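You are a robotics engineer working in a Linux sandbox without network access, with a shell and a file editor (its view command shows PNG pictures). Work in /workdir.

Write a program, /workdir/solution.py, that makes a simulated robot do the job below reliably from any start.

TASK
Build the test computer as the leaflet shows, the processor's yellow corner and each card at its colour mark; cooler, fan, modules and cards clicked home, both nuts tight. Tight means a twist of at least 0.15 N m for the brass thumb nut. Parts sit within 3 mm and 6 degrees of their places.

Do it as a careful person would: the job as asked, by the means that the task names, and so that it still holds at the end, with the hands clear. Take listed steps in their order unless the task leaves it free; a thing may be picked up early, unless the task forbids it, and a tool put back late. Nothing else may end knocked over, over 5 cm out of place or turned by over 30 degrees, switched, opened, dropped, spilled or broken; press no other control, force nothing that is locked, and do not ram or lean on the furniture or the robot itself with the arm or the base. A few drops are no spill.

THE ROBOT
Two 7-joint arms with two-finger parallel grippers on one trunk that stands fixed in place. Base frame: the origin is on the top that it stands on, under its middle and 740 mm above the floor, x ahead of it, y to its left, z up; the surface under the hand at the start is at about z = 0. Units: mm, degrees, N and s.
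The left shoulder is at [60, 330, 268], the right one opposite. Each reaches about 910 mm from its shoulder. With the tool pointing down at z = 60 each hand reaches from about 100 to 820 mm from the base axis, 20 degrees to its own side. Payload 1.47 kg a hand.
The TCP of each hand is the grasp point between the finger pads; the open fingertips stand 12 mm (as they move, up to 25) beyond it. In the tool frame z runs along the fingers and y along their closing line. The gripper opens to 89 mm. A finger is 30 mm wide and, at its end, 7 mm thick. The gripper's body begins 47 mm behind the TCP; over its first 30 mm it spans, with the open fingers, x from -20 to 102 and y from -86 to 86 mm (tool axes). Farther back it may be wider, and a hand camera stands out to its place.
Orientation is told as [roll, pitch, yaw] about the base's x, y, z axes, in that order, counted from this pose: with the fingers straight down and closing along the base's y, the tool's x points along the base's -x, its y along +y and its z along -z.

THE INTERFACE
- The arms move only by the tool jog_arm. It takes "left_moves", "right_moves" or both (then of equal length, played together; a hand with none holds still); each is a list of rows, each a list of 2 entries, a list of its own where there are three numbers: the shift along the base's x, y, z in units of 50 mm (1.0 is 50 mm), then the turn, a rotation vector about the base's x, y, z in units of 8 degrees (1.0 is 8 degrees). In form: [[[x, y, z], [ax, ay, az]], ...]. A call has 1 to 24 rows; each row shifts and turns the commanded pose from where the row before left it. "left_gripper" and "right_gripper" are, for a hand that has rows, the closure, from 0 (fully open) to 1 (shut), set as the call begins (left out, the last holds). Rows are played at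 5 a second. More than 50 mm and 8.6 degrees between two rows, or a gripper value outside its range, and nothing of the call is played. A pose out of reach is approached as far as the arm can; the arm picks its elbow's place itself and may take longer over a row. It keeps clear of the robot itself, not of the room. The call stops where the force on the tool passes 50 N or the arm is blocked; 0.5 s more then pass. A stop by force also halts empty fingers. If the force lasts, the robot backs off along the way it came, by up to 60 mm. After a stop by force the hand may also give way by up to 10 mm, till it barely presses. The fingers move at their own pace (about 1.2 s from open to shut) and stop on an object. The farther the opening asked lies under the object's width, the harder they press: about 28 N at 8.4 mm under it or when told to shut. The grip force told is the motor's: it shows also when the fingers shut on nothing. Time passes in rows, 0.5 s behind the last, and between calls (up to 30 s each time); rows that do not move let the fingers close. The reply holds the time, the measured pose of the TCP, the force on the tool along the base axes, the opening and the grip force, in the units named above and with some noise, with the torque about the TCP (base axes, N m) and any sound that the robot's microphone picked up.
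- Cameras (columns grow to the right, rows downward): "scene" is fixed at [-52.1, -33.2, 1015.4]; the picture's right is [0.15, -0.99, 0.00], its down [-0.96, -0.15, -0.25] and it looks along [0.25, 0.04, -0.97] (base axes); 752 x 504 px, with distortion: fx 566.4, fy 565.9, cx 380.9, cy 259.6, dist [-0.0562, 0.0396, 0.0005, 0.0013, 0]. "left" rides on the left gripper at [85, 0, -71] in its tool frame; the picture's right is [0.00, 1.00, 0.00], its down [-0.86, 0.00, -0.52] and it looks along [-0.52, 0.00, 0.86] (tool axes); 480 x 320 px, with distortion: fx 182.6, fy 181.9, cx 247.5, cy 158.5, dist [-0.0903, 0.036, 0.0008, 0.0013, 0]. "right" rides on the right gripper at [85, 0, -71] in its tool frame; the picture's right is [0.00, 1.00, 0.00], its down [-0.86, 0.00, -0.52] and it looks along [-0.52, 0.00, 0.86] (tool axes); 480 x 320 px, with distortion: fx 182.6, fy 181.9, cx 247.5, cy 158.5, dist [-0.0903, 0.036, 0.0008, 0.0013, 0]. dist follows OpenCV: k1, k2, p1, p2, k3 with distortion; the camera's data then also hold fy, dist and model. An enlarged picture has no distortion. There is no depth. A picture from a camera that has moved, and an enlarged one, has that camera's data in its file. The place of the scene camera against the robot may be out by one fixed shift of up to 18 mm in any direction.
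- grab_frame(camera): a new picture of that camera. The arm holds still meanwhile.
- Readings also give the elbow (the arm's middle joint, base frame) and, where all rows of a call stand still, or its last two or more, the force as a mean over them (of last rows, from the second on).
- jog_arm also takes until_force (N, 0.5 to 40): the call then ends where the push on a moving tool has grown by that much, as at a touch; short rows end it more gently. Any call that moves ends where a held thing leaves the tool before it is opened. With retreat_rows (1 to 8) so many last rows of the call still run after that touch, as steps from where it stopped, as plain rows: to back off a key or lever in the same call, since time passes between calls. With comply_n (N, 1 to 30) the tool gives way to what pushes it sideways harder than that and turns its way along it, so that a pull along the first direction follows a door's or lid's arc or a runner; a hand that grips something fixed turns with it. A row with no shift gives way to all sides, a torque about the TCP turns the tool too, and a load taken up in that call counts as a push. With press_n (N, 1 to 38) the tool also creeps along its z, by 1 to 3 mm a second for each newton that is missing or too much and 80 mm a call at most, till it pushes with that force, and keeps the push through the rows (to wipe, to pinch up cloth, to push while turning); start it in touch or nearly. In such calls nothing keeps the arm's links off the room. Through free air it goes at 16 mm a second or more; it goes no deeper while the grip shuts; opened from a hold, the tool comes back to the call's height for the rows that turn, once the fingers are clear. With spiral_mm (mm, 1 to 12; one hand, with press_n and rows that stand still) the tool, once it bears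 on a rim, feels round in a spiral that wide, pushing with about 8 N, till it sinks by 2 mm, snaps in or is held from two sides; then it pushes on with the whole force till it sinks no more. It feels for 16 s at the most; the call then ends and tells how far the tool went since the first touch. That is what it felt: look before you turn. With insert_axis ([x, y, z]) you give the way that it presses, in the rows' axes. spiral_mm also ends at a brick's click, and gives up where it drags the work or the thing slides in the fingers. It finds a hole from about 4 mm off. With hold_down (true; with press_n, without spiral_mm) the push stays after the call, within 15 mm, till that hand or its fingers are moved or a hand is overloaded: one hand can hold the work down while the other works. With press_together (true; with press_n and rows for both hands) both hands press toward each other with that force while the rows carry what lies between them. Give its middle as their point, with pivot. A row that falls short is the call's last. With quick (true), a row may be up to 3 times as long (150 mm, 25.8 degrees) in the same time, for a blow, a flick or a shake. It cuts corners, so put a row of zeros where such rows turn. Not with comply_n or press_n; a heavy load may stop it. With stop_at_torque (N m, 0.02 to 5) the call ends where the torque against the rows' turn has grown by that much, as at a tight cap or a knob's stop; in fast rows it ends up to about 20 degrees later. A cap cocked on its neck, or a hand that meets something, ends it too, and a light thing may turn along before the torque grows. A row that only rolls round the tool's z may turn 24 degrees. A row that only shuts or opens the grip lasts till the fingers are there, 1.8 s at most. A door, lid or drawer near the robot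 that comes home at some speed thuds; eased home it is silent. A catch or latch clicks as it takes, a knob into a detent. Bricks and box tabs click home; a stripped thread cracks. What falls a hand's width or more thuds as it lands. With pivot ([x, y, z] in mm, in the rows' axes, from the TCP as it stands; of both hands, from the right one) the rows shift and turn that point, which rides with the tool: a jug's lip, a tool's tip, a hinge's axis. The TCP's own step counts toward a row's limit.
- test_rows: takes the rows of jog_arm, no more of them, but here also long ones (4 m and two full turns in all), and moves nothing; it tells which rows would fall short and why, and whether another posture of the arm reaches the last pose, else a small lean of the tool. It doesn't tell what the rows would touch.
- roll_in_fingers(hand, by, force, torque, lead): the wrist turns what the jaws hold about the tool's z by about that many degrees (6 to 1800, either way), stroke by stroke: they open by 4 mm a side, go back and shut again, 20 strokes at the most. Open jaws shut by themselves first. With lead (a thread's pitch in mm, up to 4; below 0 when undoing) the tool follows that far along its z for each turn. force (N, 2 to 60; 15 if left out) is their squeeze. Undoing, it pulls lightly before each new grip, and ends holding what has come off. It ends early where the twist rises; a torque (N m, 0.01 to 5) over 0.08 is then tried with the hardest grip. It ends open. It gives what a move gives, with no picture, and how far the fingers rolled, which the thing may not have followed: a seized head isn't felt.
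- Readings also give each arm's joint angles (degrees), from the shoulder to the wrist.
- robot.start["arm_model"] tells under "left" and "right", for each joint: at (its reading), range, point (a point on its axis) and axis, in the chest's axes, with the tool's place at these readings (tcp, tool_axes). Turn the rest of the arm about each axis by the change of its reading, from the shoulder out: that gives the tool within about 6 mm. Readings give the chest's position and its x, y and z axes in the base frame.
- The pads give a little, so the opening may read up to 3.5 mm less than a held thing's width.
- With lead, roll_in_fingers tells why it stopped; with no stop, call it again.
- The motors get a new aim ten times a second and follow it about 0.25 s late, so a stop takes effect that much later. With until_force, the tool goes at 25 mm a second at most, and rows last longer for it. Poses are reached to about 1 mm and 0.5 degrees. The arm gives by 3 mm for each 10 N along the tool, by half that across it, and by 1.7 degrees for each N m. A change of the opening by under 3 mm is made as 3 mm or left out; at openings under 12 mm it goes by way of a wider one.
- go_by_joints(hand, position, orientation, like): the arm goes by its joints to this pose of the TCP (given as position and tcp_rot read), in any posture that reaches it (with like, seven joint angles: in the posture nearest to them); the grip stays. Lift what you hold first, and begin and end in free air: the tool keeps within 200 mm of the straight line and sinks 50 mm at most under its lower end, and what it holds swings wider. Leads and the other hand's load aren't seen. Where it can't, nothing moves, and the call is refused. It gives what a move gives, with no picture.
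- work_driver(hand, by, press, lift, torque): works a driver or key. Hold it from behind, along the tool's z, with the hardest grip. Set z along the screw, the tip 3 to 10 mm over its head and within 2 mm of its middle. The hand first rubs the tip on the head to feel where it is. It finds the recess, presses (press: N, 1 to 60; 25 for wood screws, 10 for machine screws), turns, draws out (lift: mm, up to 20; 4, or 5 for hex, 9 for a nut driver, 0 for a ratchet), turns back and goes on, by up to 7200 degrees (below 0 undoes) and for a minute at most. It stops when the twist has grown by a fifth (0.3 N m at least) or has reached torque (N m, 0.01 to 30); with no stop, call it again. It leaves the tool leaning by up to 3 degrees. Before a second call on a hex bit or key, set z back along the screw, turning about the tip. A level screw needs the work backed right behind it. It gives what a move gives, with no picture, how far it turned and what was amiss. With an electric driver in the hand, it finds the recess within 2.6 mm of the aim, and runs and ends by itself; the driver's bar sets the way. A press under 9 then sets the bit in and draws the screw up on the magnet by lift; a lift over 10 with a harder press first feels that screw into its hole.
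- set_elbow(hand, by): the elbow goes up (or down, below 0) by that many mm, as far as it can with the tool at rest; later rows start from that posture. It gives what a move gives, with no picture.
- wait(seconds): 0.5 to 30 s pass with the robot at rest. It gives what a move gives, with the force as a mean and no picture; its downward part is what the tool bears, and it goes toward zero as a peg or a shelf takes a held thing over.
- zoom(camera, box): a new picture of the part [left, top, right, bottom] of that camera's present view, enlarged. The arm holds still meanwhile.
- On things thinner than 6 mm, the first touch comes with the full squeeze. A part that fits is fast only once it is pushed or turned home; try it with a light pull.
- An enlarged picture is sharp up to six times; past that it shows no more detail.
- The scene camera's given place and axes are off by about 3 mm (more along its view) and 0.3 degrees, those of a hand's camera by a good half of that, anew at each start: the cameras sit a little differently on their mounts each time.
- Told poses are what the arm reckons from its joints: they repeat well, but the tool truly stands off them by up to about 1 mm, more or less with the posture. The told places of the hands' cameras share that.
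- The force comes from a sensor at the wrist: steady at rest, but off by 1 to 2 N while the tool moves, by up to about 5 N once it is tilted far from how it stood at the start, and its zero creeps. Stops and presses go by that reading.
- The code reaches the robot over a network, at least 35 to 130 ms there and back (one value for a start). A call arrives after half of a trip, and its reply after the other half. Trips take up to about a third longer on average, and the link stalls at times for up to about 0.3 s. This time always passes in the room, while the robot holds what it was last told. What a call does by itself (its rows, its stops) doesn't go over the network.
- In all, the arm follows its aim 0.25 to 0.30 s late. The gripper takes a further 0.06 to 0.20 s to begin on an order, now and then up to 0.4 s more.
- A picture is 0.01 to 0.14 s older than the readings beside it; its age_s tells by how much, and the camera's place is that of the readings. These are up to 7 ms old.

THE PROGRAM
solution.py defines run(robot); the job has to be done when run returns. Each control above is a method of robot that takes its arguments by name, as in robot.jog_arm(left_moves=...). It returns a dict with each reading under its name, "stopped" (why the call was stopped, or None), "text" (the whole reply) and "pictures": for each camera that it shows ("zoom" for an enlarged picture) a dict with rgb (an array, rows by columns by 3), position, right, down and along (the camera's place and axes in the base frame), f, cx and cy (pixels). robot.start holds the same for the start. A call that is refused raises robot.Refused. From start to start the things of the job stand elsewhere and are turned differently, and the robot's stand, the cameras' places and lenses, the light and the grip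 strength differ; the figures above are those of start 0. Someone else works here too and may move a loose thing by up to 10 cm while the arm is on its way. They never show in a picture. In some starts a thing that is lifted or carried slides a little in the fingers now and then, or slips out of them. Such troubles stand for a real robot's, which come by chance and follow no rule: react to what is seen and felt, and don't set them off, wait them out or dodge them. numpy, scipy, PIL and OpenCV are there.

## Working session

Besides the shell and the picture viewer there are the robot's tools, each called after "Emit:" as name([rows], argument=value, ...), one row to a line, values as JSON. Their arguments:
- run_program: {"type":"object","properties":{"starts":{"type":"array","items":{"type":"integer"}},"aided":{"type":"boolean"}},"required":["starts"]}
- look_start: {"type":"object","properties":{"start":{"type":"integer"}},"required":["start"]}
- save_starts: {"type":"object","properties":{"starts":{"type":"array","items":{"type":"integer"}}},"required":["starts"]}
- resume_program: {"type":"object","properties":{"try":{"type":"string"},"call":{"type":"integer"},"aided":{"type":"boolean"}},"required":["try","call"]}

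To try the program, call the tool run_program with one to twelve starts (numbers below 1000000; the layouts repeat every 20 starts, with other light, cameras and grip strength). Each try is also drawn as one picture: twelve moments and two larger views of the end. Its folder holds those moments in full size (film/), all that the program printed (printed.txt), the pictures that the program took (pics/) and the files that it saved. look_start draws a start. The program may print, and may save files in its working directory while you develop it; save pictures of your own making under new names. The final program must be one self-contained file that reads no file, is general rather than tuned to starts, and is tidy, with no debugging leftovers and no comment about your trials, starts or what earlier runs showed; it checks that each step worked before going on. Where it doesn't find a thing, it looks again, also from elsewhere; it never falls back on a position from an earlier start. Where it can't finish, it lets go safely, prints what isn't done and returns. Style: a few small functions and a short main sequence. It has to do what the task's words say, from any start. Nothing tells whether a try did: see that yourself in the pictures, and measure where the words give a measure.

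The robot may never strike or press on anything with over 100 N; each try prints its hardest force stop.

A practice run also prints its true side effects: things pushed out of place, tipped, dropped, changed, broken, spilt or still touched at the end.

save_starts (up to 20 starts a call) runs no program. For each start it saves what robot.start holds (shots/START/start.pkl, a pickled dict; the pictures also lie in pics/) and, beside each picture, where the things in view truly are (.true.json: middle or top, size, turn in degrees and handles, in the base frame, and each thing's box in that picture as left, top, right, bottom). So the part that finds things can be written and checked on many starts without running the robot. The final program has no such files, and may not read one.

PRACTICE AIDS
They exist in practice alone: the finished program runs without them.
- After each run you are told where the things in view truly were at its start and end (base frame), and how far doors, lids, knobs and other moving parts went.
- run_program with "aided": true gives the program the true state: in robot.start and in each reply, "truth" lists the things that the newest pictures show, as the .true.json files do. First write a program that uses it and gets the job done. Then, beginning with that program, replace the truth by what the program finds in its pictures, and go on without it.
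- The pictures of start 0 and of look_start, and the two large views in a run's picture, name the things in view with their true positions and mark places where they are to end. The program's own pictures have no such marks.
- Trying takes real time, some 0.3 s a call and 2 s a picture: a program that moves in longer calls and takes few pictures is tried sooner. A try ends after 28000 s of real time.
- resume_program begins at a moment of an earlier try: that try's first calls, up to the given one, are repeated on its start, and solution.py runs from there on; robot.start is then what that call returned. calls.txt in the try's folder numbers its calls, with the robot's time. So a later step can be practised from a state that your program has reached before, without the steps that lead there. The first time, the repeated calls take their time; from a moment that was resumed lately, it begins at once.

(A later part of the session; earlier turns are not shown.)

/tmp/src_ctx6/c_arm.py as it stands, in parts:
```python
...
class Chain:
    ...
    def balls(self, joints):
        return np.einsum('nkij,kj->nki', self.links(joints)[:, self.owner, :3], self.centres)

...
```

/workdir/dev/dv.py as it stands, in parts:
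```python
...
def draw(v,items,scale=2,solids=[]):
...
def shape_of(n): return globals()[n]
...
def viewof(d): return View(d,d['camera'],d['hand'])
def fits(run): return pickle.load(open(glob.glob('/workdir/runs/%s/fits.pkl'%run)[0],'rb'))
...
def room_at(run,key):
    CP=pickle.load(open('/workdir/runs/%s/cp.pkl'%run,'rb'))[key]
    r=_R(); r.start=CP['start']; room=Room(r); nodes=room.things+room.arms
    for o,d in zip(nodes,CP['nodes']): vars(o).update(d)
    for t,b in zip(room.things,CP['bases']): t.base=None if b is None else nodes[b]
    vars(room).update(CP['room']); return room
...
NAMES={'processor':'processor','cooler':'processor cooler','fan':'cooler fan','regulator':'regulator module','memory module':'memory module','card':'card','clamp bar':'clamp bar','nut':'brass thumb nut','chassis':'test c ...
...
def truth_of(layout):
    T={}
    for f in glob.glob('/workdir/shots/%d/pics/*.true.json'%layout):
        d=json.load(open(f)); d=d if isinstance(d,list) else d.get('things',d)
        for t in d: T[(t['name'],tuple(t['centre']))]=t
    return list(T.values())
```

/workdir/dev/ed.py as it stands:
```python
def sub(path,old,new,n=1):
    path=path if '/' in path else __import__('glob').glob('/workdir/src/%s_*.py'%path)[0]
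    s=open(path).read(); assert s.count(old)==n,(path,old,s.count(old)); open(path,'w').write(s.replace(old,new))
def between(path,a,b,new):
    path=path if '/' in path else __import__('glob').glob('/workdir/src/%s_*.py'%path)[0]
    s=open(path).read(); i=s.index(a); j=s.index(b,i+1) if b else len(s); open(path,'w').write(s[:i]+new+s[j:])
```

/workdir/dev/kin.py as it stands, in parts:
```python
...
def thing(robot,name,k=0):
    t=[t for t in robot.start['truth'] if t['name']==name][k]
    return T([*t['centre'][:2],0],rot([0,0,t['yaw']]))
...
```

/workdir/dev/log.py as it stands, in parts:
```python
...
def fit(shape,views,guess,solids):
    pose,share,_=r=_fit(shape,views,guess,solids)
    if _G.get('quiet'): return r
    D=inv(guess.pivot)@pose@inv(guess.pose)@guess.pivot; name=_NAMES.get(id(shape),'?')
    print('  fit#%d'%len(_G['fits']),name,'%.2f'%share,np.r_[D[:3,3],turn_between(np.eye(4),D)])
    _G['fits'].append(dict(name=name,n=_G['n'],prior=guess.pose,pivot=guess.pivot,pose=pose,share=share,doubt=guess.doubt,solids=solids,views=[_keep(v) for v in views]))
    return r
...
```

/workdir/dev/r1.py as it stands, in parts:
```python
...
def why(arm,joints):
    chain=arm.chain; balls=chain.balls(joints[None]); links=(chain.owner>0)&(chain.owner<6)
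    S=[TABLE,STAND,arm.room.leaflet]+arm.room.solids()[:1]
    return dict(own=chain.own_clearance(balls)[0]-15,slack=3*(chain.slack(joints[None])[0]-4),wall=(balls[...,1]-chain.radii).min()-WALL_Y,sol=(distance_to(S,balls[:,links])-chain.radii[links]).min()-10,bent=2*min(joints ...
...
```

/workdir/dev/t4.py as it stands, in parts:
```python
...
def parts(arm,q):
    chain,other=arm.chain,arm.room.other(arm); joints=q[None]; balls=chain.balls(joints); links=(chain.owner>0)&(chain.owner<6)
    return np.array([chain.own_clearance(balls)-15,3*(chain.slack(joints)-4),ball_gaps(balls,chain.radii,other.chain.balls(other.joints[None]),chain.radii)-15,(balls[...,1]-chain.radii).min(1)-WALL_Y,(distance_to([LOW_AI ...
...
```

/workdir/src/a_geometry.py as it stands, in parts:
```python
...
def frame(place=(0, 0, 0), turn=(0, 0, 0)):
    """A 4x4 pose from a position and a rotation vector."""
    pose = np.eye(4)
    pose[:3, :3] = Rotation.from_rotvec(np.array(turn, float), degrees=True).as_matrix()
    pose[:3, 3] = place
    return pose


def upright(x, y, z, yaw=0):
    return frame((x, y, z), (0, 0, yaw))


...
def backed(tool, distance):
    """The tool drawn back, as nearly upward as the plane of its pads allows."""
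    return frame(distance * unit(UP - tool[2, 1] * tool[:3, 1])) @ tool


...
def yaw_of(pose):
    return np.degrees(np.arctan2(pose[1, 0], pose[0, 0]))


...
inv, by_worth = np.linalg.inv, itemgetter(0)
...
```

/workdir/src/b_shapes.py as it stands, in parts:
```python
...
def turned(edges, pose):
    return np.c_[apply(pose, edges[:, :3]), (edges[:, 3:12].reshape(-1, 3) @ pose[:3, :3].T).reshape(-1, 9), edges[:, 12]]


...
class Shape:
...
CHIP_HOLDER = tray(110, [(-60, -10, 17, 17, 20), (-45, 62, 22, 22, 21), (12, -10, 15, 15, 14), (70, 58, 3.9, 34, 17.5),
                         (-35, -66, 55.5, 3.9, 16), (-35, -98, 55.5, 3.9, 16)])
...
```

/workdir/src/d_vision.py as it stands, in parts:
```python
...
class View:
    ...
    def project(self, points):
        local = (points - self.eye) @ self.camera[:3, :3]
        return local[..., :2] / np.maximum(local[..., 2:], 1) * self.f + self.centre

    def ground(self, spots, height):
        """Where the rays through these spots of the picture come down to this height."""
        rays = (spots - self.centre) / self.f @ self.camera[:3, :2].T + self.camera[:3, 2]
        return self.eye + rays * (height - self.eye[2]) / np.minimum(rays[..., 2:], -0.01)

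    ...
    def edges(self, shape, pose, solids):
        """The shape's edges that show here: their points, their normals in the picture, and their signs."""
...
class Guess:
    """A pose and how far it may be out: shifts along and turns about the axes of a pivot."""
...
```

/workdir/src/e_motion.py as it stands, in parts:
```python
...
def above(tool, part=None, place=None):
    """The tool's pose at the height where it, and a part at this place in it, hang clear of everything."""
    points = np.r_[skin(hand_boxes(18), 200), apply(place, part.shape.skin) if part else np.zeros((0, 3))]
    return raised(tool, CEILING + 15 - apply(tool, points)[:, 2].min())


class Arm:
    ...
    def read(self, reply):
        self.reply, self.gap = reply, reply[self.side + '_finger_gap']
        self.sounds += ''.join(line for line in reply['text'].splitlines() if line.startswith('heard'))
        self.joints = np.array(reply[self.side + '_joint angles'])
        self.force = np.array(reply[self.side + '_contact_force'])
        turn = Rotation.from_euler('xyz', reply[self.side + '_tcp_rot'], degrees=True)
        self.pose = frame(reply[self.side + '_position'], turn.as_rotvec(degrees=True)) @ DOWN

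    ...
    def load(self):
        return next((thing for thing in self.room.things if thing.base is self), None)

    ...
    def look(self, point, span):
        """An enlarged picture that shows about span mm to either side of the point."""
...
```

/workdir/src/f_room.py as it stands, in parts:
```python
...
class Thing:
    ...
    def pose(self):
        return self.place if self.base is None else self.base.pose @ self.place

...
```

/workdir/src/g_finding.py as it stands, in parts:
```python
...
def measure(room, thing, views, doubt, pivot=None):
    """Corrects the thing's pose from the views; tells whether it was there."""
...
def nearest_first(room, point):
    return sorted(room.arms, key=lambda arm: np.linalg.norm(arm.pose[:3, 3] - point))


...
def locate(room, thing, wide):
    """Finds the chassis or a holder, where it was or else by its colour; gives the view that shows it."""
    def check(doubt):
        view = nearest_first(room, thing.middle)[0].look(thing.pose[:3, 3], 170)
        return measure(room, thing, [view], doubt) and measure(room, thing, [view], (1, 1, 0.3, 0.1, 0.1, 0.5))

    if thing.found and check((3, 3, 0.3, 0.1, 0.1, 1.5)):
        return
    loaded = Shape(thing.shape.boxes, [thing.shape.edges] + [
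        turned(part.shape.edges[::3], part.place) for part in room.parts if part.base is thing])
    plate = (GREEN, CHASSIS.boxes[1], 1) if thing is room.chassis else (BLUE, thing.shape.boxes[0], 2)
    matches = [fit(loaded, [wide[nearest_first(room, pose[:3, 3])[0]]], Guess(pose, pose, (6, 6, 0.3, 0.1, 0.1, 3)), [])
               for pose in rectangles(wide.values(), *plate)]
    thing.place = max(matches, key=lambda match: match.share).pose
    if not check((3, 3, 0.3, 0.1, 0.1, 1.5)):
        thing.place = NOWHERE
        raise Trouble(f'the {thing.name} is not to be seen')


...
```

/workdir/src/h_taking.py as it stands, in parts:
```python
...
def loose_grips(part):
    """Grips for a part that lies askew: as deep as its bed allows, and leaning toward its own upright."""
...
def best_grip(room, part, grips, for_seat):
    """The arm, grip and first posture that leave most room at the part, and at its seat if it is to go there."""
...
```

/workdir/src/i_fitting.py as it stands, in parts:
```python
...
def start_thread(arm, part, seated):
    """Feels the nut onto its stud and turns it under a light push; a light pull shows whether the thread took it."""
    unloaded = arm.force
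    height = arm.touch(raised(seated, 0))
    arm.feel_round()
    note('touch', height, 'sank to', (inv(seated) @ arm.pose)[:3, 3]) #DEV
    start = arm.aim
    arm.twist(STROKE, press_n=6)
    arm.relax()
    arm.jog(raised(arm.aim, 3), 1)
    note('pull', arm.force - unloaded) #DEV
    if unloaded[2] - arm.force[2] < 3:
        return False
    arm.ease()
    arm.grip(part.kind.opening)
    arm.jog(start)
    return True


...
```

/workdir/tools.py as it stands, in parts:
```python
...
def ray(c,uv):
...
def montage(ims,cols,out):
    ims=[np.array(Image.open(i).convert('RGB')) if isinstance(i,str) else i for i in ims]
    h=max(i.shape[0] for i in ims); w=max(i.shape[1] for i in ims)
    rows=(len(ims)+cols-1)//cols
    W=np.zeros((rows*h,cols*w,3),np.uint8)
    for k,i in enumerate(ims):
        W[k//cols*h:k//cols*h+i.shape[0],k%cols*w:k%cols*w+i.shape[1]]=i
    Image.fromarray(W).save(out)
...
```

```bash
cd /workdir && python3 dev/sum.py 043_start47 | cut -c1-1500; head -30 runs/043_start47/printed.txt | cut -c1-200; PYTHONPATH=$PYTHONPATH:dev python3 - <<'E'
from dv import *
F=fits('043_start47')
for k,f in enumerate(F[:24]): print(k,f['name'],round(f['share'],2),f['pose'][:3,3],round(yaw_of(f['pose']),1),f['prior'][:3,3])
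print([ (t['name'],t['centre'],t.get('yaw')) for t in truth_of(7) if 'holder' in t['name']])
E
```

```text
##### 043_start47 
0 processor#0: Fs97 Fs91 ??23 ??22 ??85 ??22 Cs75 Cs75 ??29 ??27 ??48 ??16 ??20 ??26 ??26 ??23 Cr48(#16 -4,2,-0,0,-0,-0) Cr36(#17 -0,0,-0,0,-0,-0) 
   !! processor: the chip holder is not to be seen
      Cs73 Cs73 ??29 ??27 ??50 ??19 ??21 ??26 ??23 ??22 Cr49(#28 -4,2,-0,0,-0,-0) Cr36(#29 -0,0,-0,0,-0,-0) 
   !! processor: the chip holder is not to be seen
      Cs73 Cs73 ??29 ??27 ??49 ??17 ??18 ??26 ??25 ??25 Cr47(#40 -4,2,-0,-0,-0,-0) Cr36(#41 -0,0,-0,0,-0,-0) 
   !! processor: the chip holder is not to be seen
      Cs73 Cs73 ??28 ??27 ??50 ??19 ??24 ??24 ??22 ??24 Cr47(#52 -4,2,-0,-0,-0,-0) Cr36(#53 -0,0,-0,0,-0,-0) 
   !! processor: the chip holder is not to be seen
      Cs74 Cs74 ??28 ??26 ??50 ??18 ??20 ??26 ??24 ??25 Cr48(#64 -4,2,-0,0,-0,-0) Cr38(#65 -0,0,-0,0,-0,-0) 
   !! processor: the chip holder is not to be seen
      Cs74 Cs73 ??28 ??27 ??49 ??17 ??23 ??24 ??23 ??26 Cr48(#76 -4,2,-0,-0,-0,-0) Cr37(#77 -0,0,-0,0,-0,-0) 
   !! processor: the chip holder is not to be seen
      Cs74 Cs74 ??29 ??26 ??50 ??17 ??19 ??27 ??23 ??26 Cr47(#88 -4,2,-0,-0,-0,-0) Cr36(#89 -0,0,-0,0,-0,-0) 
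   !! processor: the chip holder is not to be seen
     
RESULT [0] real 110 cpu 23 zoo 32/14 go_ 17/5 wai 14/5
== 0 processor call 0
  fit#0 FINGERS 0.97 [ 0.91  1.22 -1.07 -0.1  -0.    0.09]
  fit#1 FINGERS 0.91 [-1.32 -1.93 -2.63 -0.02 -0.    0.03]
  #5 3s go_ l  p[401.7, 325.4, 406.3] r[-2.3, 0.1, 94.8] F[-0.3, 0.1, 0.3] g88.8/0 [38, -30, -25, 113, -13, 93, -71] 
  #6 5s go_ l  p[344.9, 349.9, 499.8] r[0.1, 0.0, -180.0] F[0.0, 0.1, 0.0] g88.8/0 [-3, -26, 0, 96, 0, 110, -4] 
  #7 8s go_ r  p[344.4, -349.9, 500.4] r[-0.1, 0.2, -179.9] F[0.0, -0.1, 0.1] g88.8/0 [-4, -27, 0, 96, 0, 110, -4] 
  fit#2 ? 0.23 [-1.9   2.08 -0.   -0.   -0.    0.6 ]
  fit#3 ? 0.22 [ 0.77 -4.1  -0.    0.    0.   -0.07]
  fit#4 ? 0.85 [ 4.74 -1.53  0.01  0.   -0.    0.8 ]
  fit#5 ? 0.22 [-9.03 -3.78 -0.    0.   -0.    1.85]
  fit#6 CHASSIS 0.75 [ 0.48 -0.49 -0.   -0.01 -0.    0.13]
  fit#7 CHASSIS 0.75 [ 0.01 -0.02 -0.01 -0.01 -0.    0.01]
  fit#8 ? 0.29 [ 0.41 -1.71 -0.01 -0.    0.    0.07]
  fit#9 ? 0.27 [-10.46  -5.69   0.     0.    -0.    -0.24]
  fit#10 ? 0.48 [ 2.16  0.81  0.   -0.   -0.    0.45]
  fit#11 ? 0.16 [-1.81 -2.88 -0.    0.   -0.    0.68]
  fit#12 ? 0.20 [ 1.07  2.02  0.    0.   -0.    0.12]
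  fit#13 ? 0.26 [ 0.66 -1.73  0.    0.   -0.   -3.56]
  fit#14 ? 0.26 [-4.01 -2.79  0.   -0.   -0.   -3.87]
  fit#15 ? 0.23 [ 1.25 -0.49 -0.   -0.    0.    0.43]
  fit#16 CHIP_HOLDER 0.48 [-3.79  1.98 -0.02  0.   -0.01 -0.46]
  fit#17 CHIP_HOLDER 0.36 [-0.32  0.04 -0.01  0.   -0.   -0.03]
processor: the chip holder is not to be seen
  #14 15s go_ l  p[344.9, 350.0, 499.8] r[0.1, 0.0, 179.9] F[0.0, 0.0, 0.0] g88.8/0 [-3, -26, 0, 96, 0, 110, -4] 
  #15 16s go_ r  p[344.6, -349.8, 500.2] r[-0.1, 0.2, -179.8] F[0.0, 0.0, 0.2] g88.8/0 [-4, -27, 0, 96, 0, 110, -4] 
  fit#18 CHASSIS 0.73 [ 0.05  0.08 -0.01 -0.01 -0.    0.02]
  fit#19 CHASSIS 0.73 [-0.    0.01 -0.01 -0.01 -0.    0.  ]
  fit#20 ? 0.29 [ 0.48 -1.72 -0.01 -0.    0.    0.06]
  fit#21 ? 0.27 [-10.4   -6.23   0.     0.    -0.    -0.23]
  fit#22 ? 0.50 [ 2.29  0.88  0.01 -0.    0.    0.32]
0 FINGERS 0.97 [378.87 -95.5  308.86] 180.0 [379.79 -96.72 307.8 ]
1 FINGERS 0.91 [416.71 202.11 262.13] 180.0 [415.39 204.04 259.5 ]
2 ? 0.23 [202.1  148.08  -0.  ] 0.6 [204. 146.   0.]
3 ? 0.22 [198.1  136.77  -0.  ] 89.9 [194. 136.   0.]
4 ? 0.85 [199.26 127.53   0.01] -179.2 [204. 126.   0.]
5 ? 0.22 [210.22 145.03  -0.  ] -88.1 [214. 136.   0.]
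6 CHASSIS 0.75 [199.74 127.04   0.  ] -179.1 [199.26 127.53   0.01]
7 CHASSIS 0.75 [199.75 127.01  -0.  ] -179.1 [199.74 127.04   0.  ]
8 ? 0.29 [ 301.69 -159.5    -0.01] 93.1 [ 300. -160.    0.]
9 ? 0.27 [ 310.15 -153.77    0.  ] -177.2 [ 300. -160.    0.]
10 ? 0.48 [ 300.93 -162.11    0.  ] -86.6 [ 300. -160.    0.]
11 ? 0.16 [ 298.34 -162.97   -0.  ] 3.7 [ 300. -160.    0.]
12 ? 0.2 [249.93 376.96   0.  ] 93.1 [252. 376.   0.]
13 ? 0.26 [251.25 377.69   0.  ] 179.4 [252. 376.   0.]
14 ? 0.26 [249.   379.86   0.  ] -90.9 [252. 376.   0.]
15 ? 0.23 [253.28 375.58  -0.  ] 3.4 [252. 376.   0.]
16 CHIP_HOLDER 0.48 [ 297.14 -160.13   -0.02] -87.0 [ 300.93 -162.11    0.  ]
17 CHIP_HOLDER 0.36 [ 296.82 -160.09   -0.02] -87.0 [ 297.14 -160.13   -0.02]
18 CHASSIS 0.73 [199.8  127.08  -0.01] -179.0 [199.75 127.01   0.  ]
19 CHASSIS 0.73 [199.81 127.08  -0.01] -179.0 [199.8  127.08  -0.01]
20 ? 0.29 [ 301.7  -159.43   -0.01] 93.1 [ 300. -160.    0.]
21 ? 0.27 [ 310.06 -153.23    0.  ] -177.2 [ 300. -160.    0.]
22 ? 0.5 [ 300.99 -162.24    0.01] -86.7 [ 300. -160.    0.]
23 ? 0.19 [ 306.3  -157.84    0.  ] 2.8 [ 300. -160.    0.]
[('chip holder', [295.0, -161.0, 14.0], -87.0), ('card holder', [252.0, 390.0, 14.0], -94.0)]
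```

```bash
cd /workdir && PYTHONPATH=$PYTHONPATH:dev python3 - <<'E'
from dv import *
F=fits('043_start47')
f=F[16]; v=viewof(f['views'][0])
ims=[draw(v,[(CHIP_HOLDER,f['pose'])],2,f['solids']),draw(v,[(CHIP_HOLDER,upright(295,-161,0,-87))],2,f['solids'])]
montage(ims,2,'v/a.png')
for d in [(3,3,.3,.1,.1,1.5),(5,5,.3,.1,.1,2),(5,5,2,.3,.3,2)]:
  for prior in f['prior'],f['pose'],upright(295,-161,0,-87),upright(293,-161,0,-87):
    m=fit(CHIP_HOLDER,[v],Guess(prior,frame(prior[:3,3]),d),f['solids']); print(d,m.share,m.pose[:3,3],yaw_of(m.pose))
E
```

```text
(3, 3, 0.3, 0.1, 0.1, 1.5) 0.4752475247524752 [ 297.14 -160.14   -0.02] -87.01719179156854
(3, 3, 0.3, 0.1, 0.1, 1.5) 0.4797979797979798 [ 296.87 -160.08   -0.04] -87.10948051895164
(3, 3, 0.3, 0.1, 0.1, 1.5) 0.46938775510204084 [ 296.8  -160.12   -0.03] -87.11422172953024
(3, 3, 0.3, 0.1, 0.1, 1.5) 0.4808743169398907 [ 291.62 -160.37    0.01] -87.11440602107125
(5, 5, 0.3, 0.1, 0.1, 2) 0.4797979797979798 [ 296.91 -160.1    -0.02] -87.08407794476996
(5, 5, 0.3, 0.1, 0.1, 2) 0.4797979797979798 [ 296.86 -160.07   -0.04] -87.10326939145627
(5, 5, 0.3, 0.1, 0.1, 2) 0.46938775510204084 [ 296.84 -160.1    -0.03] -87.10588239332321
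(5, 5, 0.3, 0.1, 0.1, 2) 0.4808743169398907 [ 291.6  -160.36    0.01] -87.11835967955633
(5, 5, 2, 0.3, 0.3, 2) 0.4816753926701571 [ 296.83 -159.98   -1.19] -87.05777610801442
(5, 5, 2, 0.3, 0.3, 2) 0.48677248677248675 [ 296.78 -159.94   -1.3 ] -87.07162235610761
(5, 5, 2, 0.3, 0.3, 2) 0.5081081081081081 [ 296.74 -159.96   -1.47] -87.06726965198914
(5, 5, 2, 0.3, 0.3, 2) 0.5027027027027027 [ 296.72 -159.96   -1.48] -87.06591256573178
```

View /workdir/v/a.png

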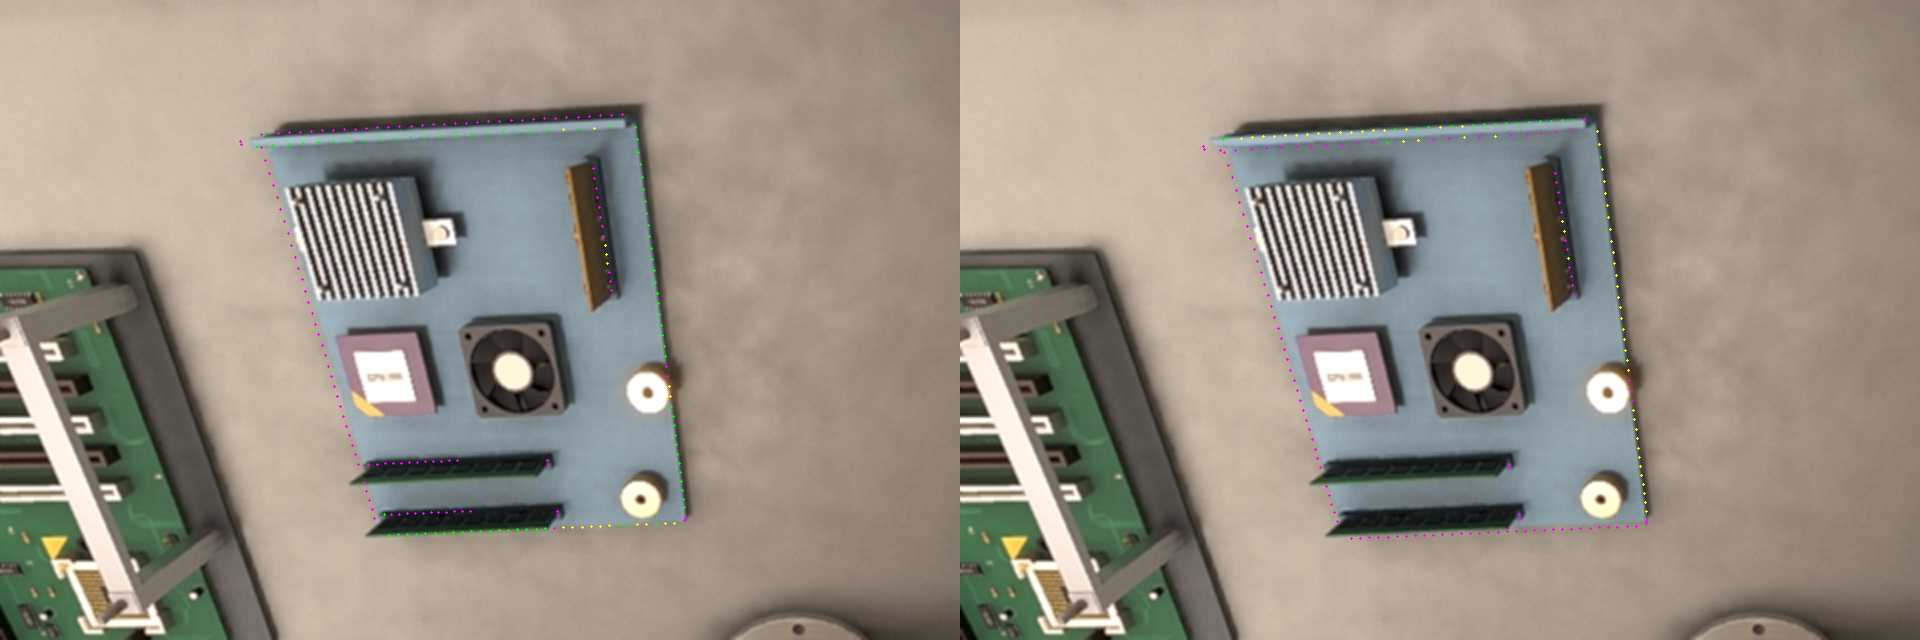

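```bash
cd /workdir && PYTHONPATH=$PYTHONPATH:dev python3 - <<'E'
from dv import *
for l in range(20):
    print(l,[(t['name'][:4],t['size']) for t in truth_of(l) if 'holder' in t['name'] or 'chassis' in t['name']][:4])
F=fits('043_start47')
f=F[16]; v=viewof(f['views'][0]); print(v.f,v.centre,v.camera)
for prior in f['prior'],f['pose'],upright(295,-161,0,-87):
    m=fit(CHIP_HOLDER,[v],Guess(prior,frame(prior[:3,3]),(5,5,10,.3,.3,2)),f['solids']); print(m.share,m.pose[:3,3],yaw_of(m.pose))
E
grep -h "CHIP_HOLDER\|CARD_HOLDER" runs/043*/printed.txt | awk '{print $2,$3}' | sort | uniq -c | tr '\n' ';'
```

```text
0 [('test', [284.0, 210.0, 118.0]), ('chip', [190.0, 220.0, 28.0]), ('card', [190.0, 200.0, 28.0])]
1 [('test', [284.0, 210.0, 118.0]), ('chip', [190.0, 220.0, 28.0]), ('card', [190.0, 200.0, 28.0])]
2 [('test', [284.0, 210.0, 118.0]), ('chip', [190.0, 220.0, 28.0]), ('card', [190.0, 200.0, 28.0])]
3 [('test', [284.0, 210.0, 118.0]), ('chip', [190.0, 220.0, 28.0]), ('card', [190.0, 200.0, 28.0])]
4 [('test', [284.0, 210.0, 118.0]), ('chip', [190.0, 220.0, 28.0]), ('card', [190.0, 200.0, 28.0])]
5 [('test', [284.0, 210.0, 118.0]), ('chip', [190.0, 220.0, 28.0]), ('card', [190.0, 200.0, 28.0])]
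6 [('test', [284.0, 210.0, 118.0]), ('chip', [190.0, 220.0, 28.0]), ('card', [190.0, 200.0, 28.0])]
7 [('test', [284.0, 210.0, 118.0]), ('chip', [190.0, 220.0, 28.0]), ('card', [190.0, 200.0, 28.0])]
8 [('test', [284.0, 210.0, 118.0]), ('chip', [190.0, 220.0, 28.0])]
9 [('test', [284.0, 210.0, 118.0]), ('chip', [190.0, 220.0, 28.0]), ('card', [190.0, 200.0, 28.0])]
10 [('test', [284.0, 210.0, 118.0]), ('chip', [190.0, 220.0, 28.0]), ('card', [190.0, 200.0, 28.0])]
11 [('test', [284.0, 210.0, 118.0]), ('chip', [190.0, 220.0, 28.0]), ('card', [190.0, 200.0, 28.0])]
12 [('test', [284.0, 210.0, 118.0]), ('chip', [190.0, 220.0, 28.0]), ('card', [190.0, 200.0, 28.0])]
13 [('test', [284.0, 210.0, 118.0]), ('chip', [190.0, 220.0, 28.0]), ('card', [190.0, 200.0, 28.0])]
14 [('test', [284.0, 210.0, 118.0]), ('chip', [190.0, 220.0, 28.0]), ('card', [190.0, 200.0, 28.0])]
15 [('test', [284.0, 210.0, 118.0]), ('chip', [190.0, 220.0, 28.0]), ('card', [190.0, 200.0, 28.0])]
16 [('test', [284.0, 210.0, 118.0]), ('chip', [190.0, 220.0, 28.0]), ('card', [190.0, 200.0, 28.0])]
17 [('test', [284.0, 210.0, 118.0]), ('chip', [190.0, 220.0, 28.0]), ('card', [190.0, 200.0, 28.0])]
18 [('test', [284.0, 210.0, 118.0]), ('chip', [190.0, 220.0, 28.0]), ('card', [190.0, 200.0, 28.0])]
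19 [('test', [284.0, 210.0, 118.0]), ('chip', [190.0, 220.0, 28.0]), ('card', [190.0, 200.0, 28.0])]
487.4 [412.6 330.3] [[   0.01   -0.86   -0.51  428.98]
 [  -1.     -0.01   -0.   -348.57]
 [  -0.      0.51   -0.86  569.84]
 [   0.      0.      0.      1.  ]]
0.5220883534136547 [ 296.08 -165.01   27.53] -86.97971827343343
0.6972972972972973 [ 295.29 -159.28   -6.25] -87.03556392389022
0.6972972972972973 [ 295.28 -159.3    -6.25] -87.03383397291812
      2 CARD_HOLDER 0.61;      4 CARD_HOLDER 0.72;      5 CARD_HOLDER 0.74;      1 CARD_HOLDER 0.75;      3 CARD_HOLDER 0.76;      8 CARD_HOLDER 0.77;      2 CARD_HOLDER 0.78;      3 CARD_HOLDER 0.79;      5 CARD_HOLDER 0.81;      2 CARD_HOLDER 0.82;      2 CARD_HOLDER 0.83;      3 CARD_HOLDER 0.84;      3 CARD_HOLDER 0.85;      6 CARD_HOLDER 0.86;      3 CARD_HOLDER 0.87;      3 CARD_HOLDER 0.88;      1 CARD_HOLDER 0.89;      3 CARD_HOLDER 0.91;      3 CARD_HOLDER 0.92;      4 CARD_HOLDER 0.93;      6 CARD_HOLDER 0.95;     14 CARD_HOLDER 0.97;      5 CHIP_HOLDER 0.36;      1 CHIP_HOLDER 0.37;      1 CHIP_HOLDER 0.38;      3 CHIP_HOLDER 0.47;      3 CHIP_HOLDER 0.48;      1 CHIP_HOLDER 0.49;      4 CHIP_HOLDER 0.57;      1 CHIP_HOLDER 0.63;      3 CHIP_HOLDER 0.69;      1 CHIP_HOLDER 0.70;      3 CHIP_HOLDER 0.71;      3 CHIP_HOLDER 0.72;      3 CHIP_HOLDER 0.74;      2 CHIP_HOLDER 0.76;      2 CHIP_HOLDER 0.77;      4 CHIP_HOLDER 0.78;      1 CHIP_HOLDER 0.79;      6 CHIP_HOLDER 0.82;      3 CHIP_HOLDER 0.83;      5 CHIP_HOLDER 0.84;      1 CHIP_HOLDER 0.85;     16 CHIP_HOLDER 0.86;      1 CHIP_HOLDER 0.87;      5 CHIP_HOLDER 0.88;      4 CHIP_HOLDER 0.89;      3 CHIP_HOLDER 0.90;      1 CHIP_HOLDER 0.91;      2 CHIP_HOLDER 0.93;      1 CHIP_HOLDER 0.94;      1 CHIP_HOLDER 0.95;      2 CHIP_HOLDER 0.96;      8 CHIP_HOLDER 0.98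;
```

```bash
cd /workdir && PYTHONPATH=$PYTHONPATH:dev python3 - <<'E'
from dv import *
for s in (40,41,44,45,46,47,48,49):
    F=fits('043_start%d'%s); out=[]
    for k,f in enumerate(F[:60]):
        if f['name'] in('CHASSIS','CHIP_HOLDER','CARD_HOLDER') and f['doubt'][0]==1 and len(f['views'])==1 and f['views'][0]['camera'][2,3]>500:
            v=viewof(f['views'][0]); sh=shape_of(f['name'])
            m=fit(sh,[v],Guess(f['pose'],frame(f['pose'][:3,3]),(3,3,5,.3,.3,1)),f['solids'])
            out.append('%s %s %.2f>%.2f z%.1f'%('R' if v.eye[1]<0 else 'L',f['name'][:4],f['share'],m.share,m.pose[2,3]))
        if len(out)>=3: break
    print(s,' | '.join(out),[ (f['pose']-f['prior'])[:3,3] for f in F[:2]])
E
```

```text
40 L CHAS 0.86>0.87 z-0.2 | R CHIP 0.74>0.78 z-1.5 | L CARD 0.87>0.89 z-1.6 [array([ 0.92,  1.09, -0.33]), array([-3.25,  1.8 ,  1.57])]
41 L CHAS 0.82>0.82 z-1.2 | R CHIP 0.57>0.76 z-2.8 | L CARD 0.81>0.93 z-3.3 [array([-0.15, -0.24,  1.7 ]), array([ 2.95, -2.08, -1.09])]
44 L CHAS 0.77>0.81 z-1.9 | R CHIP 0.77>0.85 z-2.7 | L CARD 0.95>0.92 z-1.8 [array([ 2.93, -0.52, -0.94]), array([-1.42,  0.  ,  0.92])]
45 L CHAS 0.74>0.76 z-1.7 | R CHIP 0.57>0.69 z-3.2 | L CARD 0.74>0.76 z-3.2 [array([ 0.46,  0.19, -0.65]), array([1.78, 1.07, 1.68])]
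46 L CHAS 0.80>0.80 z-1.5 | R CHIP 0.63>0.65 z-1.5 | L CARD 0.78>0.84 z-3.0 [array([ 1.31,  1.24, -2.38]), array([-1.93,  1.53,  2.6 ])]
47 L CHAS 0.75>0.76 z-0.4 | R CHIP 0.36>0.53 z-5.9 | L CHAS 0.73>0.76 z-0.4 [array([-0.92,  1.22,  1.06]), array([ 1.32, -1.93,  2.63])]
48 L CHAS 0.82>0.81 z-0.3 | R CHIP 0.72>0.73 z-2.3 | L CARD 0.78>0.91 z-3.0 [array([0.06, 1.23, 0.43]), array([-2.26, -1.  ,  3.02])]
49 R CHAS 0.78>0.78 z0.1 | R CHIP 0.76>0.89 z-3.1 | L CARD 0.97>0.98 z-3.2 [array([ 1.86,  1.87, -3.79]), array([0.97, 1.06, 2.43])]
```

```bash
cd /workdir && grep -n -B7 -m1 REFUSED runs/043_start45/printed.txt | cut -c1-330; grep -n -B3 REFUSED runs/043_start45/printed.txt | tail -5 | cut -c1-330; grep -l REFUSED runs/*/printed.txt; tail -3 runs/043_start45/calls.txt | cut -c1-300; grep -n "go_by" runs/043_start45/calls.txt | tail -4 | cut -c1-400
```

```text
738-  #655 1118s jog l  p[199.0, -336.5, 189.1] r[-0.1, 0.0, -180.0] F[0.1, 0.2, 0.1] g88.9/0  
739-  rec#176 NUT 0.81 x2 [ 166. -311.   12.] tilt 91
740-  #657 1129s go_ l  p[305.1, -227.3, 436.3] r[12.6, 8.0, 165.0] F[0.5, 0.1, 0.0] g88.9/0 [56, 19, 13, 62, -3, 84, 52] 
741-  #658 1131s go_ l  p[359.2, 242.5, 499.9] r[-17.2, 3.3, -157.7] F[-0.3, 0.6, 0.3] g88.9/0 [21, -14, 6, 86, -14, 119, 44] 
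742-  #659 1133s go_ l  p[345.2, 349.1, 499.9] r[0.0, 0.0, -179.9] F[0.0, 0.0, 0.1] g88.9/0 [-4, -26, 0, 96, 0, 111, -4] 
743-  * pick right tilt 91.06 tool tilt 28.94 mid [-0.98 -0.   22.14]
744-  #662 1149s go_ r  p[272.7, -268.8, 343.6] r[13.1, 1.8, 119.6] F[-0.2, -0.3, 0.5] g88.9/0 [-1, -41, 14, 130, 3, 102, 70] 
745:  REFUSED go_by_joints it found no way there; nothing moved
--
880-  #797 1443s go_ l  p[345.0, 349.3, 500.5] r[0.1, 0.1, -179.8] F[-0.3, 0.2, 0.0] g88.9/0 [-4, -26, 0, 96, 0, 111, -4] 
881-  * pick right tilt 90.84 tool tilt 29.16 mid [-1.06  0.   22.17]
882-  #800 1458s go_ r  p[273.3, -268.9, 344.1] r[13.0, 1.9, 119.7] F[-0.2, 0.2, 1.0] g88.9/0 [-1, -41, 14, 130, 3, 102, 70] 
883:  REFUSED go_by_joints it found no way there; nothing moved
runs/043_start45/printed.txt
802 1459.9 s wait
803 1462.1 s go_by_joints
804 1463.7 s go_by_joints
797:797 1443.1 s go_by_joints
800:800 1457.6 s go_by_joints
803:803 1462.1 s go_by_joints
804:804 1463.7 s go_by_joints
```

```bash
cd /workdir && PYTHONPATH=$PYTHONPATH:dev python3 - <<'E'
from dv import *
exec(open('dev/r1.py').read().split('def one')[0])
cp=pickle.load(open('runs/043_start45/cp.pkl','rb')); print([k for k in cp if not str(k).startswith('wide')])
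room=room_at('043_start45',[k for k in cp if str(k).startswith('s')][-1])
part=room.parts[11]; print(part.pose, [p.found for p in room.parts])
arm,grip,post=best_grip(room,part,loose_grips(part),False)
print(arm.side,post,why(arm,post),above(backed(part.pose@grip,50),part,inv(grip)))
ch=arm.chain; b=ch.balls(post[None])[0]
D=np.linalg.norm(b[:,None]-b[None],axis=2)-ch.radii[:,None]-ch.radii
for i in range(len(b)):
  for j in range(i):
    if ch.owner[i]-ch.owner[j]>2 and D[i,j]<45: print(ch.owner[i],i,ch.owner[j],j,D[i,j].round())
print(ch.limits)
E
```

```text
[0, 's28', 1, 2, 3, 's181', 's216', 's251', 4, 5, 6, 7, 8, 9, 10, 11, 's672', 's695', 's718', 's741', 's764', 's787']
[[  -0.03   -0.77   -0.64  173.55]
 [  -0.03    0.64   -0.77 -305.35]
 [   1.     -0.     -0.04   12.36]
 [   0.      0.      0.      1.  ]] [np.True_, np.True_, np.True_, np.True_, np.True_, np.True_, np.True_, np.True_, np.True_, np.True_, np.True_, np.True_]
right [ 17.05 -51.52  13.29 164.69  -1.85  91.09 153.33] {'own': np.float64(0.7191334019839672), 'slack': np.float64(36.920696203773986), 'wall': np.float64(10.548857927985978), 'sol': np.float64(202.99671946074307), 'bent': np.float64(152.17932129831985)} [[  -0.57   -0.77   -0.3   174.98]
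 [  -0.68    0.64   -0.36 -303.64]
 [   0.47   -0.     -0.89  173.39]
 [   0.      0.      0.      1.  ]]
6 25 0 4 16.0
6 25 0 5 26.0
6 27 0 3 41.0
6 30 0 2 38.0
6 30 0 3 40.0
[[-175.  175.]
 [-116.  118.]
 [-175.  175.]
 [  -3.  181.]
 [-175.  175.]
 [ -95.  178.]
 [-175.  175.]]
```

```bash
cd /workdir
python3 - <<'E'
import sys; sys.path.append('dev')
from ed import *
between('g','    def check(doubt):','    loaded =','''    def check():
        view = nearest_first(room, thing.middle)[0].look(thing.pose[:3, 3], 170)
        seen = measure(room, thing, [view], (3, 3, 3, 0.1, 0.1, 1.5))
        thing.place = upright(*view.ground(view.project(thing.pose[:3, 3]), 0), yaw_of(thing.pose))
        return seen

    if thing.found and check():
        return
''')
sub('g',"(6, 6, 0.3, 0.1, 0.1, 3)","(6, 6, 2, 0.1, 0.1, 3)")
sub('g',"if not check((3, 3, 0.3, 0.1, 0.1, 1.5)):","if not check():")
sub('g','''by its colour; gives the view that shows it."""''','''by its colour."""''')
E
PYTHONPATH=$PYTHONPATH:dev python3 - <<'E'
from dv import *
for s in (40,41,44,45,46,47,48,49):
    F=fits('043_start%d'%s); out=[]; T={t['name']:t for t in truth_of(s-40)}
    for k,f in enumerate(F[:40]):
        if f['name'] in('CHASSIS','CHIP_HOLDER','CARD_HOLDER') and f['doubt'][0]==3 and f['doubt'][5]==1.5 and len(f['views'])==1 and f['views'][0]['camera'][2,3]>500:
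            v=viewof(f['views'][0]); sh=shape_of(f['name'])
            m=fit(sh,[v],Guess(f['prior'],f['pivot'],(3,3,3,.1,.1,1.5)),f['solids'])
            t=T.get(NAMES[f['name'].lower().replace('_',' ')]); p=v.ground(v.project(m.pose[:3,3]),0)
            out.append('%s %.2f>%.2f z%.1f e%s'%(f['name'][:4],f['share'],m.share,m.pose[2,3],(p-t['centre'])[:2].round(1)))
        if len(out)>=3: break
    print(s,' | '.join(out))
E
```

```text
40 CHAS 0.86>0.86 z0.0 e[-2.3  0. ] | CHIP 0.95>0.69 z-1.5 e[ 2.1 -0.1] | CARD 0.86>0.88 z-1.4 e[-2.   0.2]
41 CHAS 0.82>0.82 z-0.8 e[ 3.  -1.2] | CHIP 0.57>0.59 z-0.4 e[-0.6  3.3] | CARD 0.81>0.94 z-2.5 e[ 2.8 -0.5]
44 CHAS 0.77>0.79 z-1.2 e[-0.5  1.4] | CHIP 0.74>0.76 z-1.5 e[-2.9  1.1] | CARD 0.95>0.92 z-1.5 e[-0.   2.1]
45 CHAS 0.73>0.76 z-1.4 e[0.5 1.3] | CHIP 0.57>0.69 z-2.4 e[3.2 1.6] | CARD 0.72>0.76 z-2.8 e[1.  1.5]
46 CHAS 0.80>0.79 z-1.2 e[1.1 2.7] | CHIP 0.72>0.75 z-2.6 e[-3.7  3.1] | CARD 0.79>0.78 z-2.1 e[0.1 2.5]
47 CHAS 0.75>0.75 z-0.2 e[ 0.7 -1. ] | CHIP 0.48>0.43 z0.7 e[ 6.1 -1.9] | CHAS 0.73>0.75 z-0.3 e[ 0.8 -1. ]Traceback (most recent call last):
  File "<stdin>", line 9, in <module>
TypeError: 'NoneType' object is not subscriptable
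```

```bash
cd /workdir && PYTHONPATH=$PYTHONPATH:dev python3 - <<'E'
from dv import *
for s in (40,41,44,45,46,47,48,49):
    F=fits('043_start%d'%s); out=[]; T={t['name']:t for t in truth_of(s-40)}; room=room_at('043_start%d'%s,0)
    for thing in room.holders:
        name=thing.name.upper().replace(' ','_'); ks=[k for k,f in enumerate(F) if f['name']==name]
        if not ks or thing.name not in T: continue
        k=ks[0]; w=max(F[k-8:k],key=lambda f:f['share']); v=viewof(F[k]['views'][0])
        loaded = Shape(thing.shape.boxes, [thing.shape.edges] + [turned(part.shape.edges[::3], part.place) for part in room.parts if part.base is thing])
        m0=fit(loaded,[viewof(w['views'][0])],Guess(w['prior'],w['pivot'],(6,6,3,.1,.1,3)),[])
        o='%s w%.2f>%.2f z%.1f'%(name[:4],w['share'],m0.share,m0.pose[2,3])
        for sh,sol in (thing.shape,F[k]['solids']),(loaded,[]):
            m=fit(sh,[v],Guess(m0.pose,frame(m0.pose[:3,3]),(3,3,3,.1,.1,1.5)),sol)
            p=v.ground(v.project(m.pose[:3,3]),0)
            o+=' ; %.2f z%.1f e%s'%(m.share,m.pose[2,3],(p-T[thing.name]['centre'])[:2].round(1))
        out.append(o)
    print(s,' | '.join(out))
E
```

```text
40 CHIP w0.46>0.46 z0.4 ; 0.69 z-1.4 e[ 2.  -0.1] ; 0.49 z-0.3 e[-2.3  0.1] | CARD w0.59>0.60 z-1.2 ; 0.88 z-1.7 e[-2.   0.3] ; 0.65 z-1.8 e[-2.   0.2]
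41 CHIP w0.48>0.50 z-0.9 ; 0.55 z-1.7 e[-0.4  3.1] ; 0.51 z-1.8 e[1.8 3.1] | CARD w0.69>0.68 z-0.7 ; 0.94 z-2.8 e[ 2.8 -0.6] ; 0.62 z-2.4 e[ 2.8 -0.8]
44 CHIP w0.53>0.55 z-1.8 ; 0.76 z-2.3 e[-2.7  1. ] ; 0.55 z-2.5 e[1.  1.1] | CARD w0.69>0.69 z-1.2 ; 0.92 z-1.8 e[0.  2.1] ; 0.73 z-2.8 e[0.1 0.9]
45 CHIP w0.47>0.49 z-1.3 ; 0.69 z-2.9 e[3.2 1.5] ; 0.58 z-2.3 e[3.1 1.3] | CARD w0.73>0.74 z-1.0 ; 0.76 z-3.0 e[1.  1.5] ; 0.61 z-2.3 e[1.  1.4]
46 CHIP w0.48>0.48 z-0.1 ; 0.75 z-2.6 e[-3.7  3. ] ; 0.51 z0.1 e[2.2 2.6] | CARD w0.72>0.71 z-0.6 ; 0.72 z-2.3 e[0.1 2.4] ; 0.57 z-2.0 e[0.1 2.3]
47 CHIP w0.48>0.51 z-1.9 ; 0.68 z-5.0 e[ 1.7 -0.3] ; 0.48 z-2.8 e[ 2.4 -0.9]
48 CHIP w0.50>0.51 z-1.0 ; 0.73 z-2.2 e[1.5 1. ] ; 0.61 z-1.8 e[1.5 1.2]
49 CHIP w0.64>0.65 z-1.8 ; 0.78 z-3.2 e[-3.9  1.3] ; 0.67 z-2.9 e[-0.1  0.9] | CARD w0.69>0.74 z-2.1 ; 0.98 z-3.5 e[-1.2 -1.4] ; 0.74 z-3.1 e[-1.1 -1.3]
```

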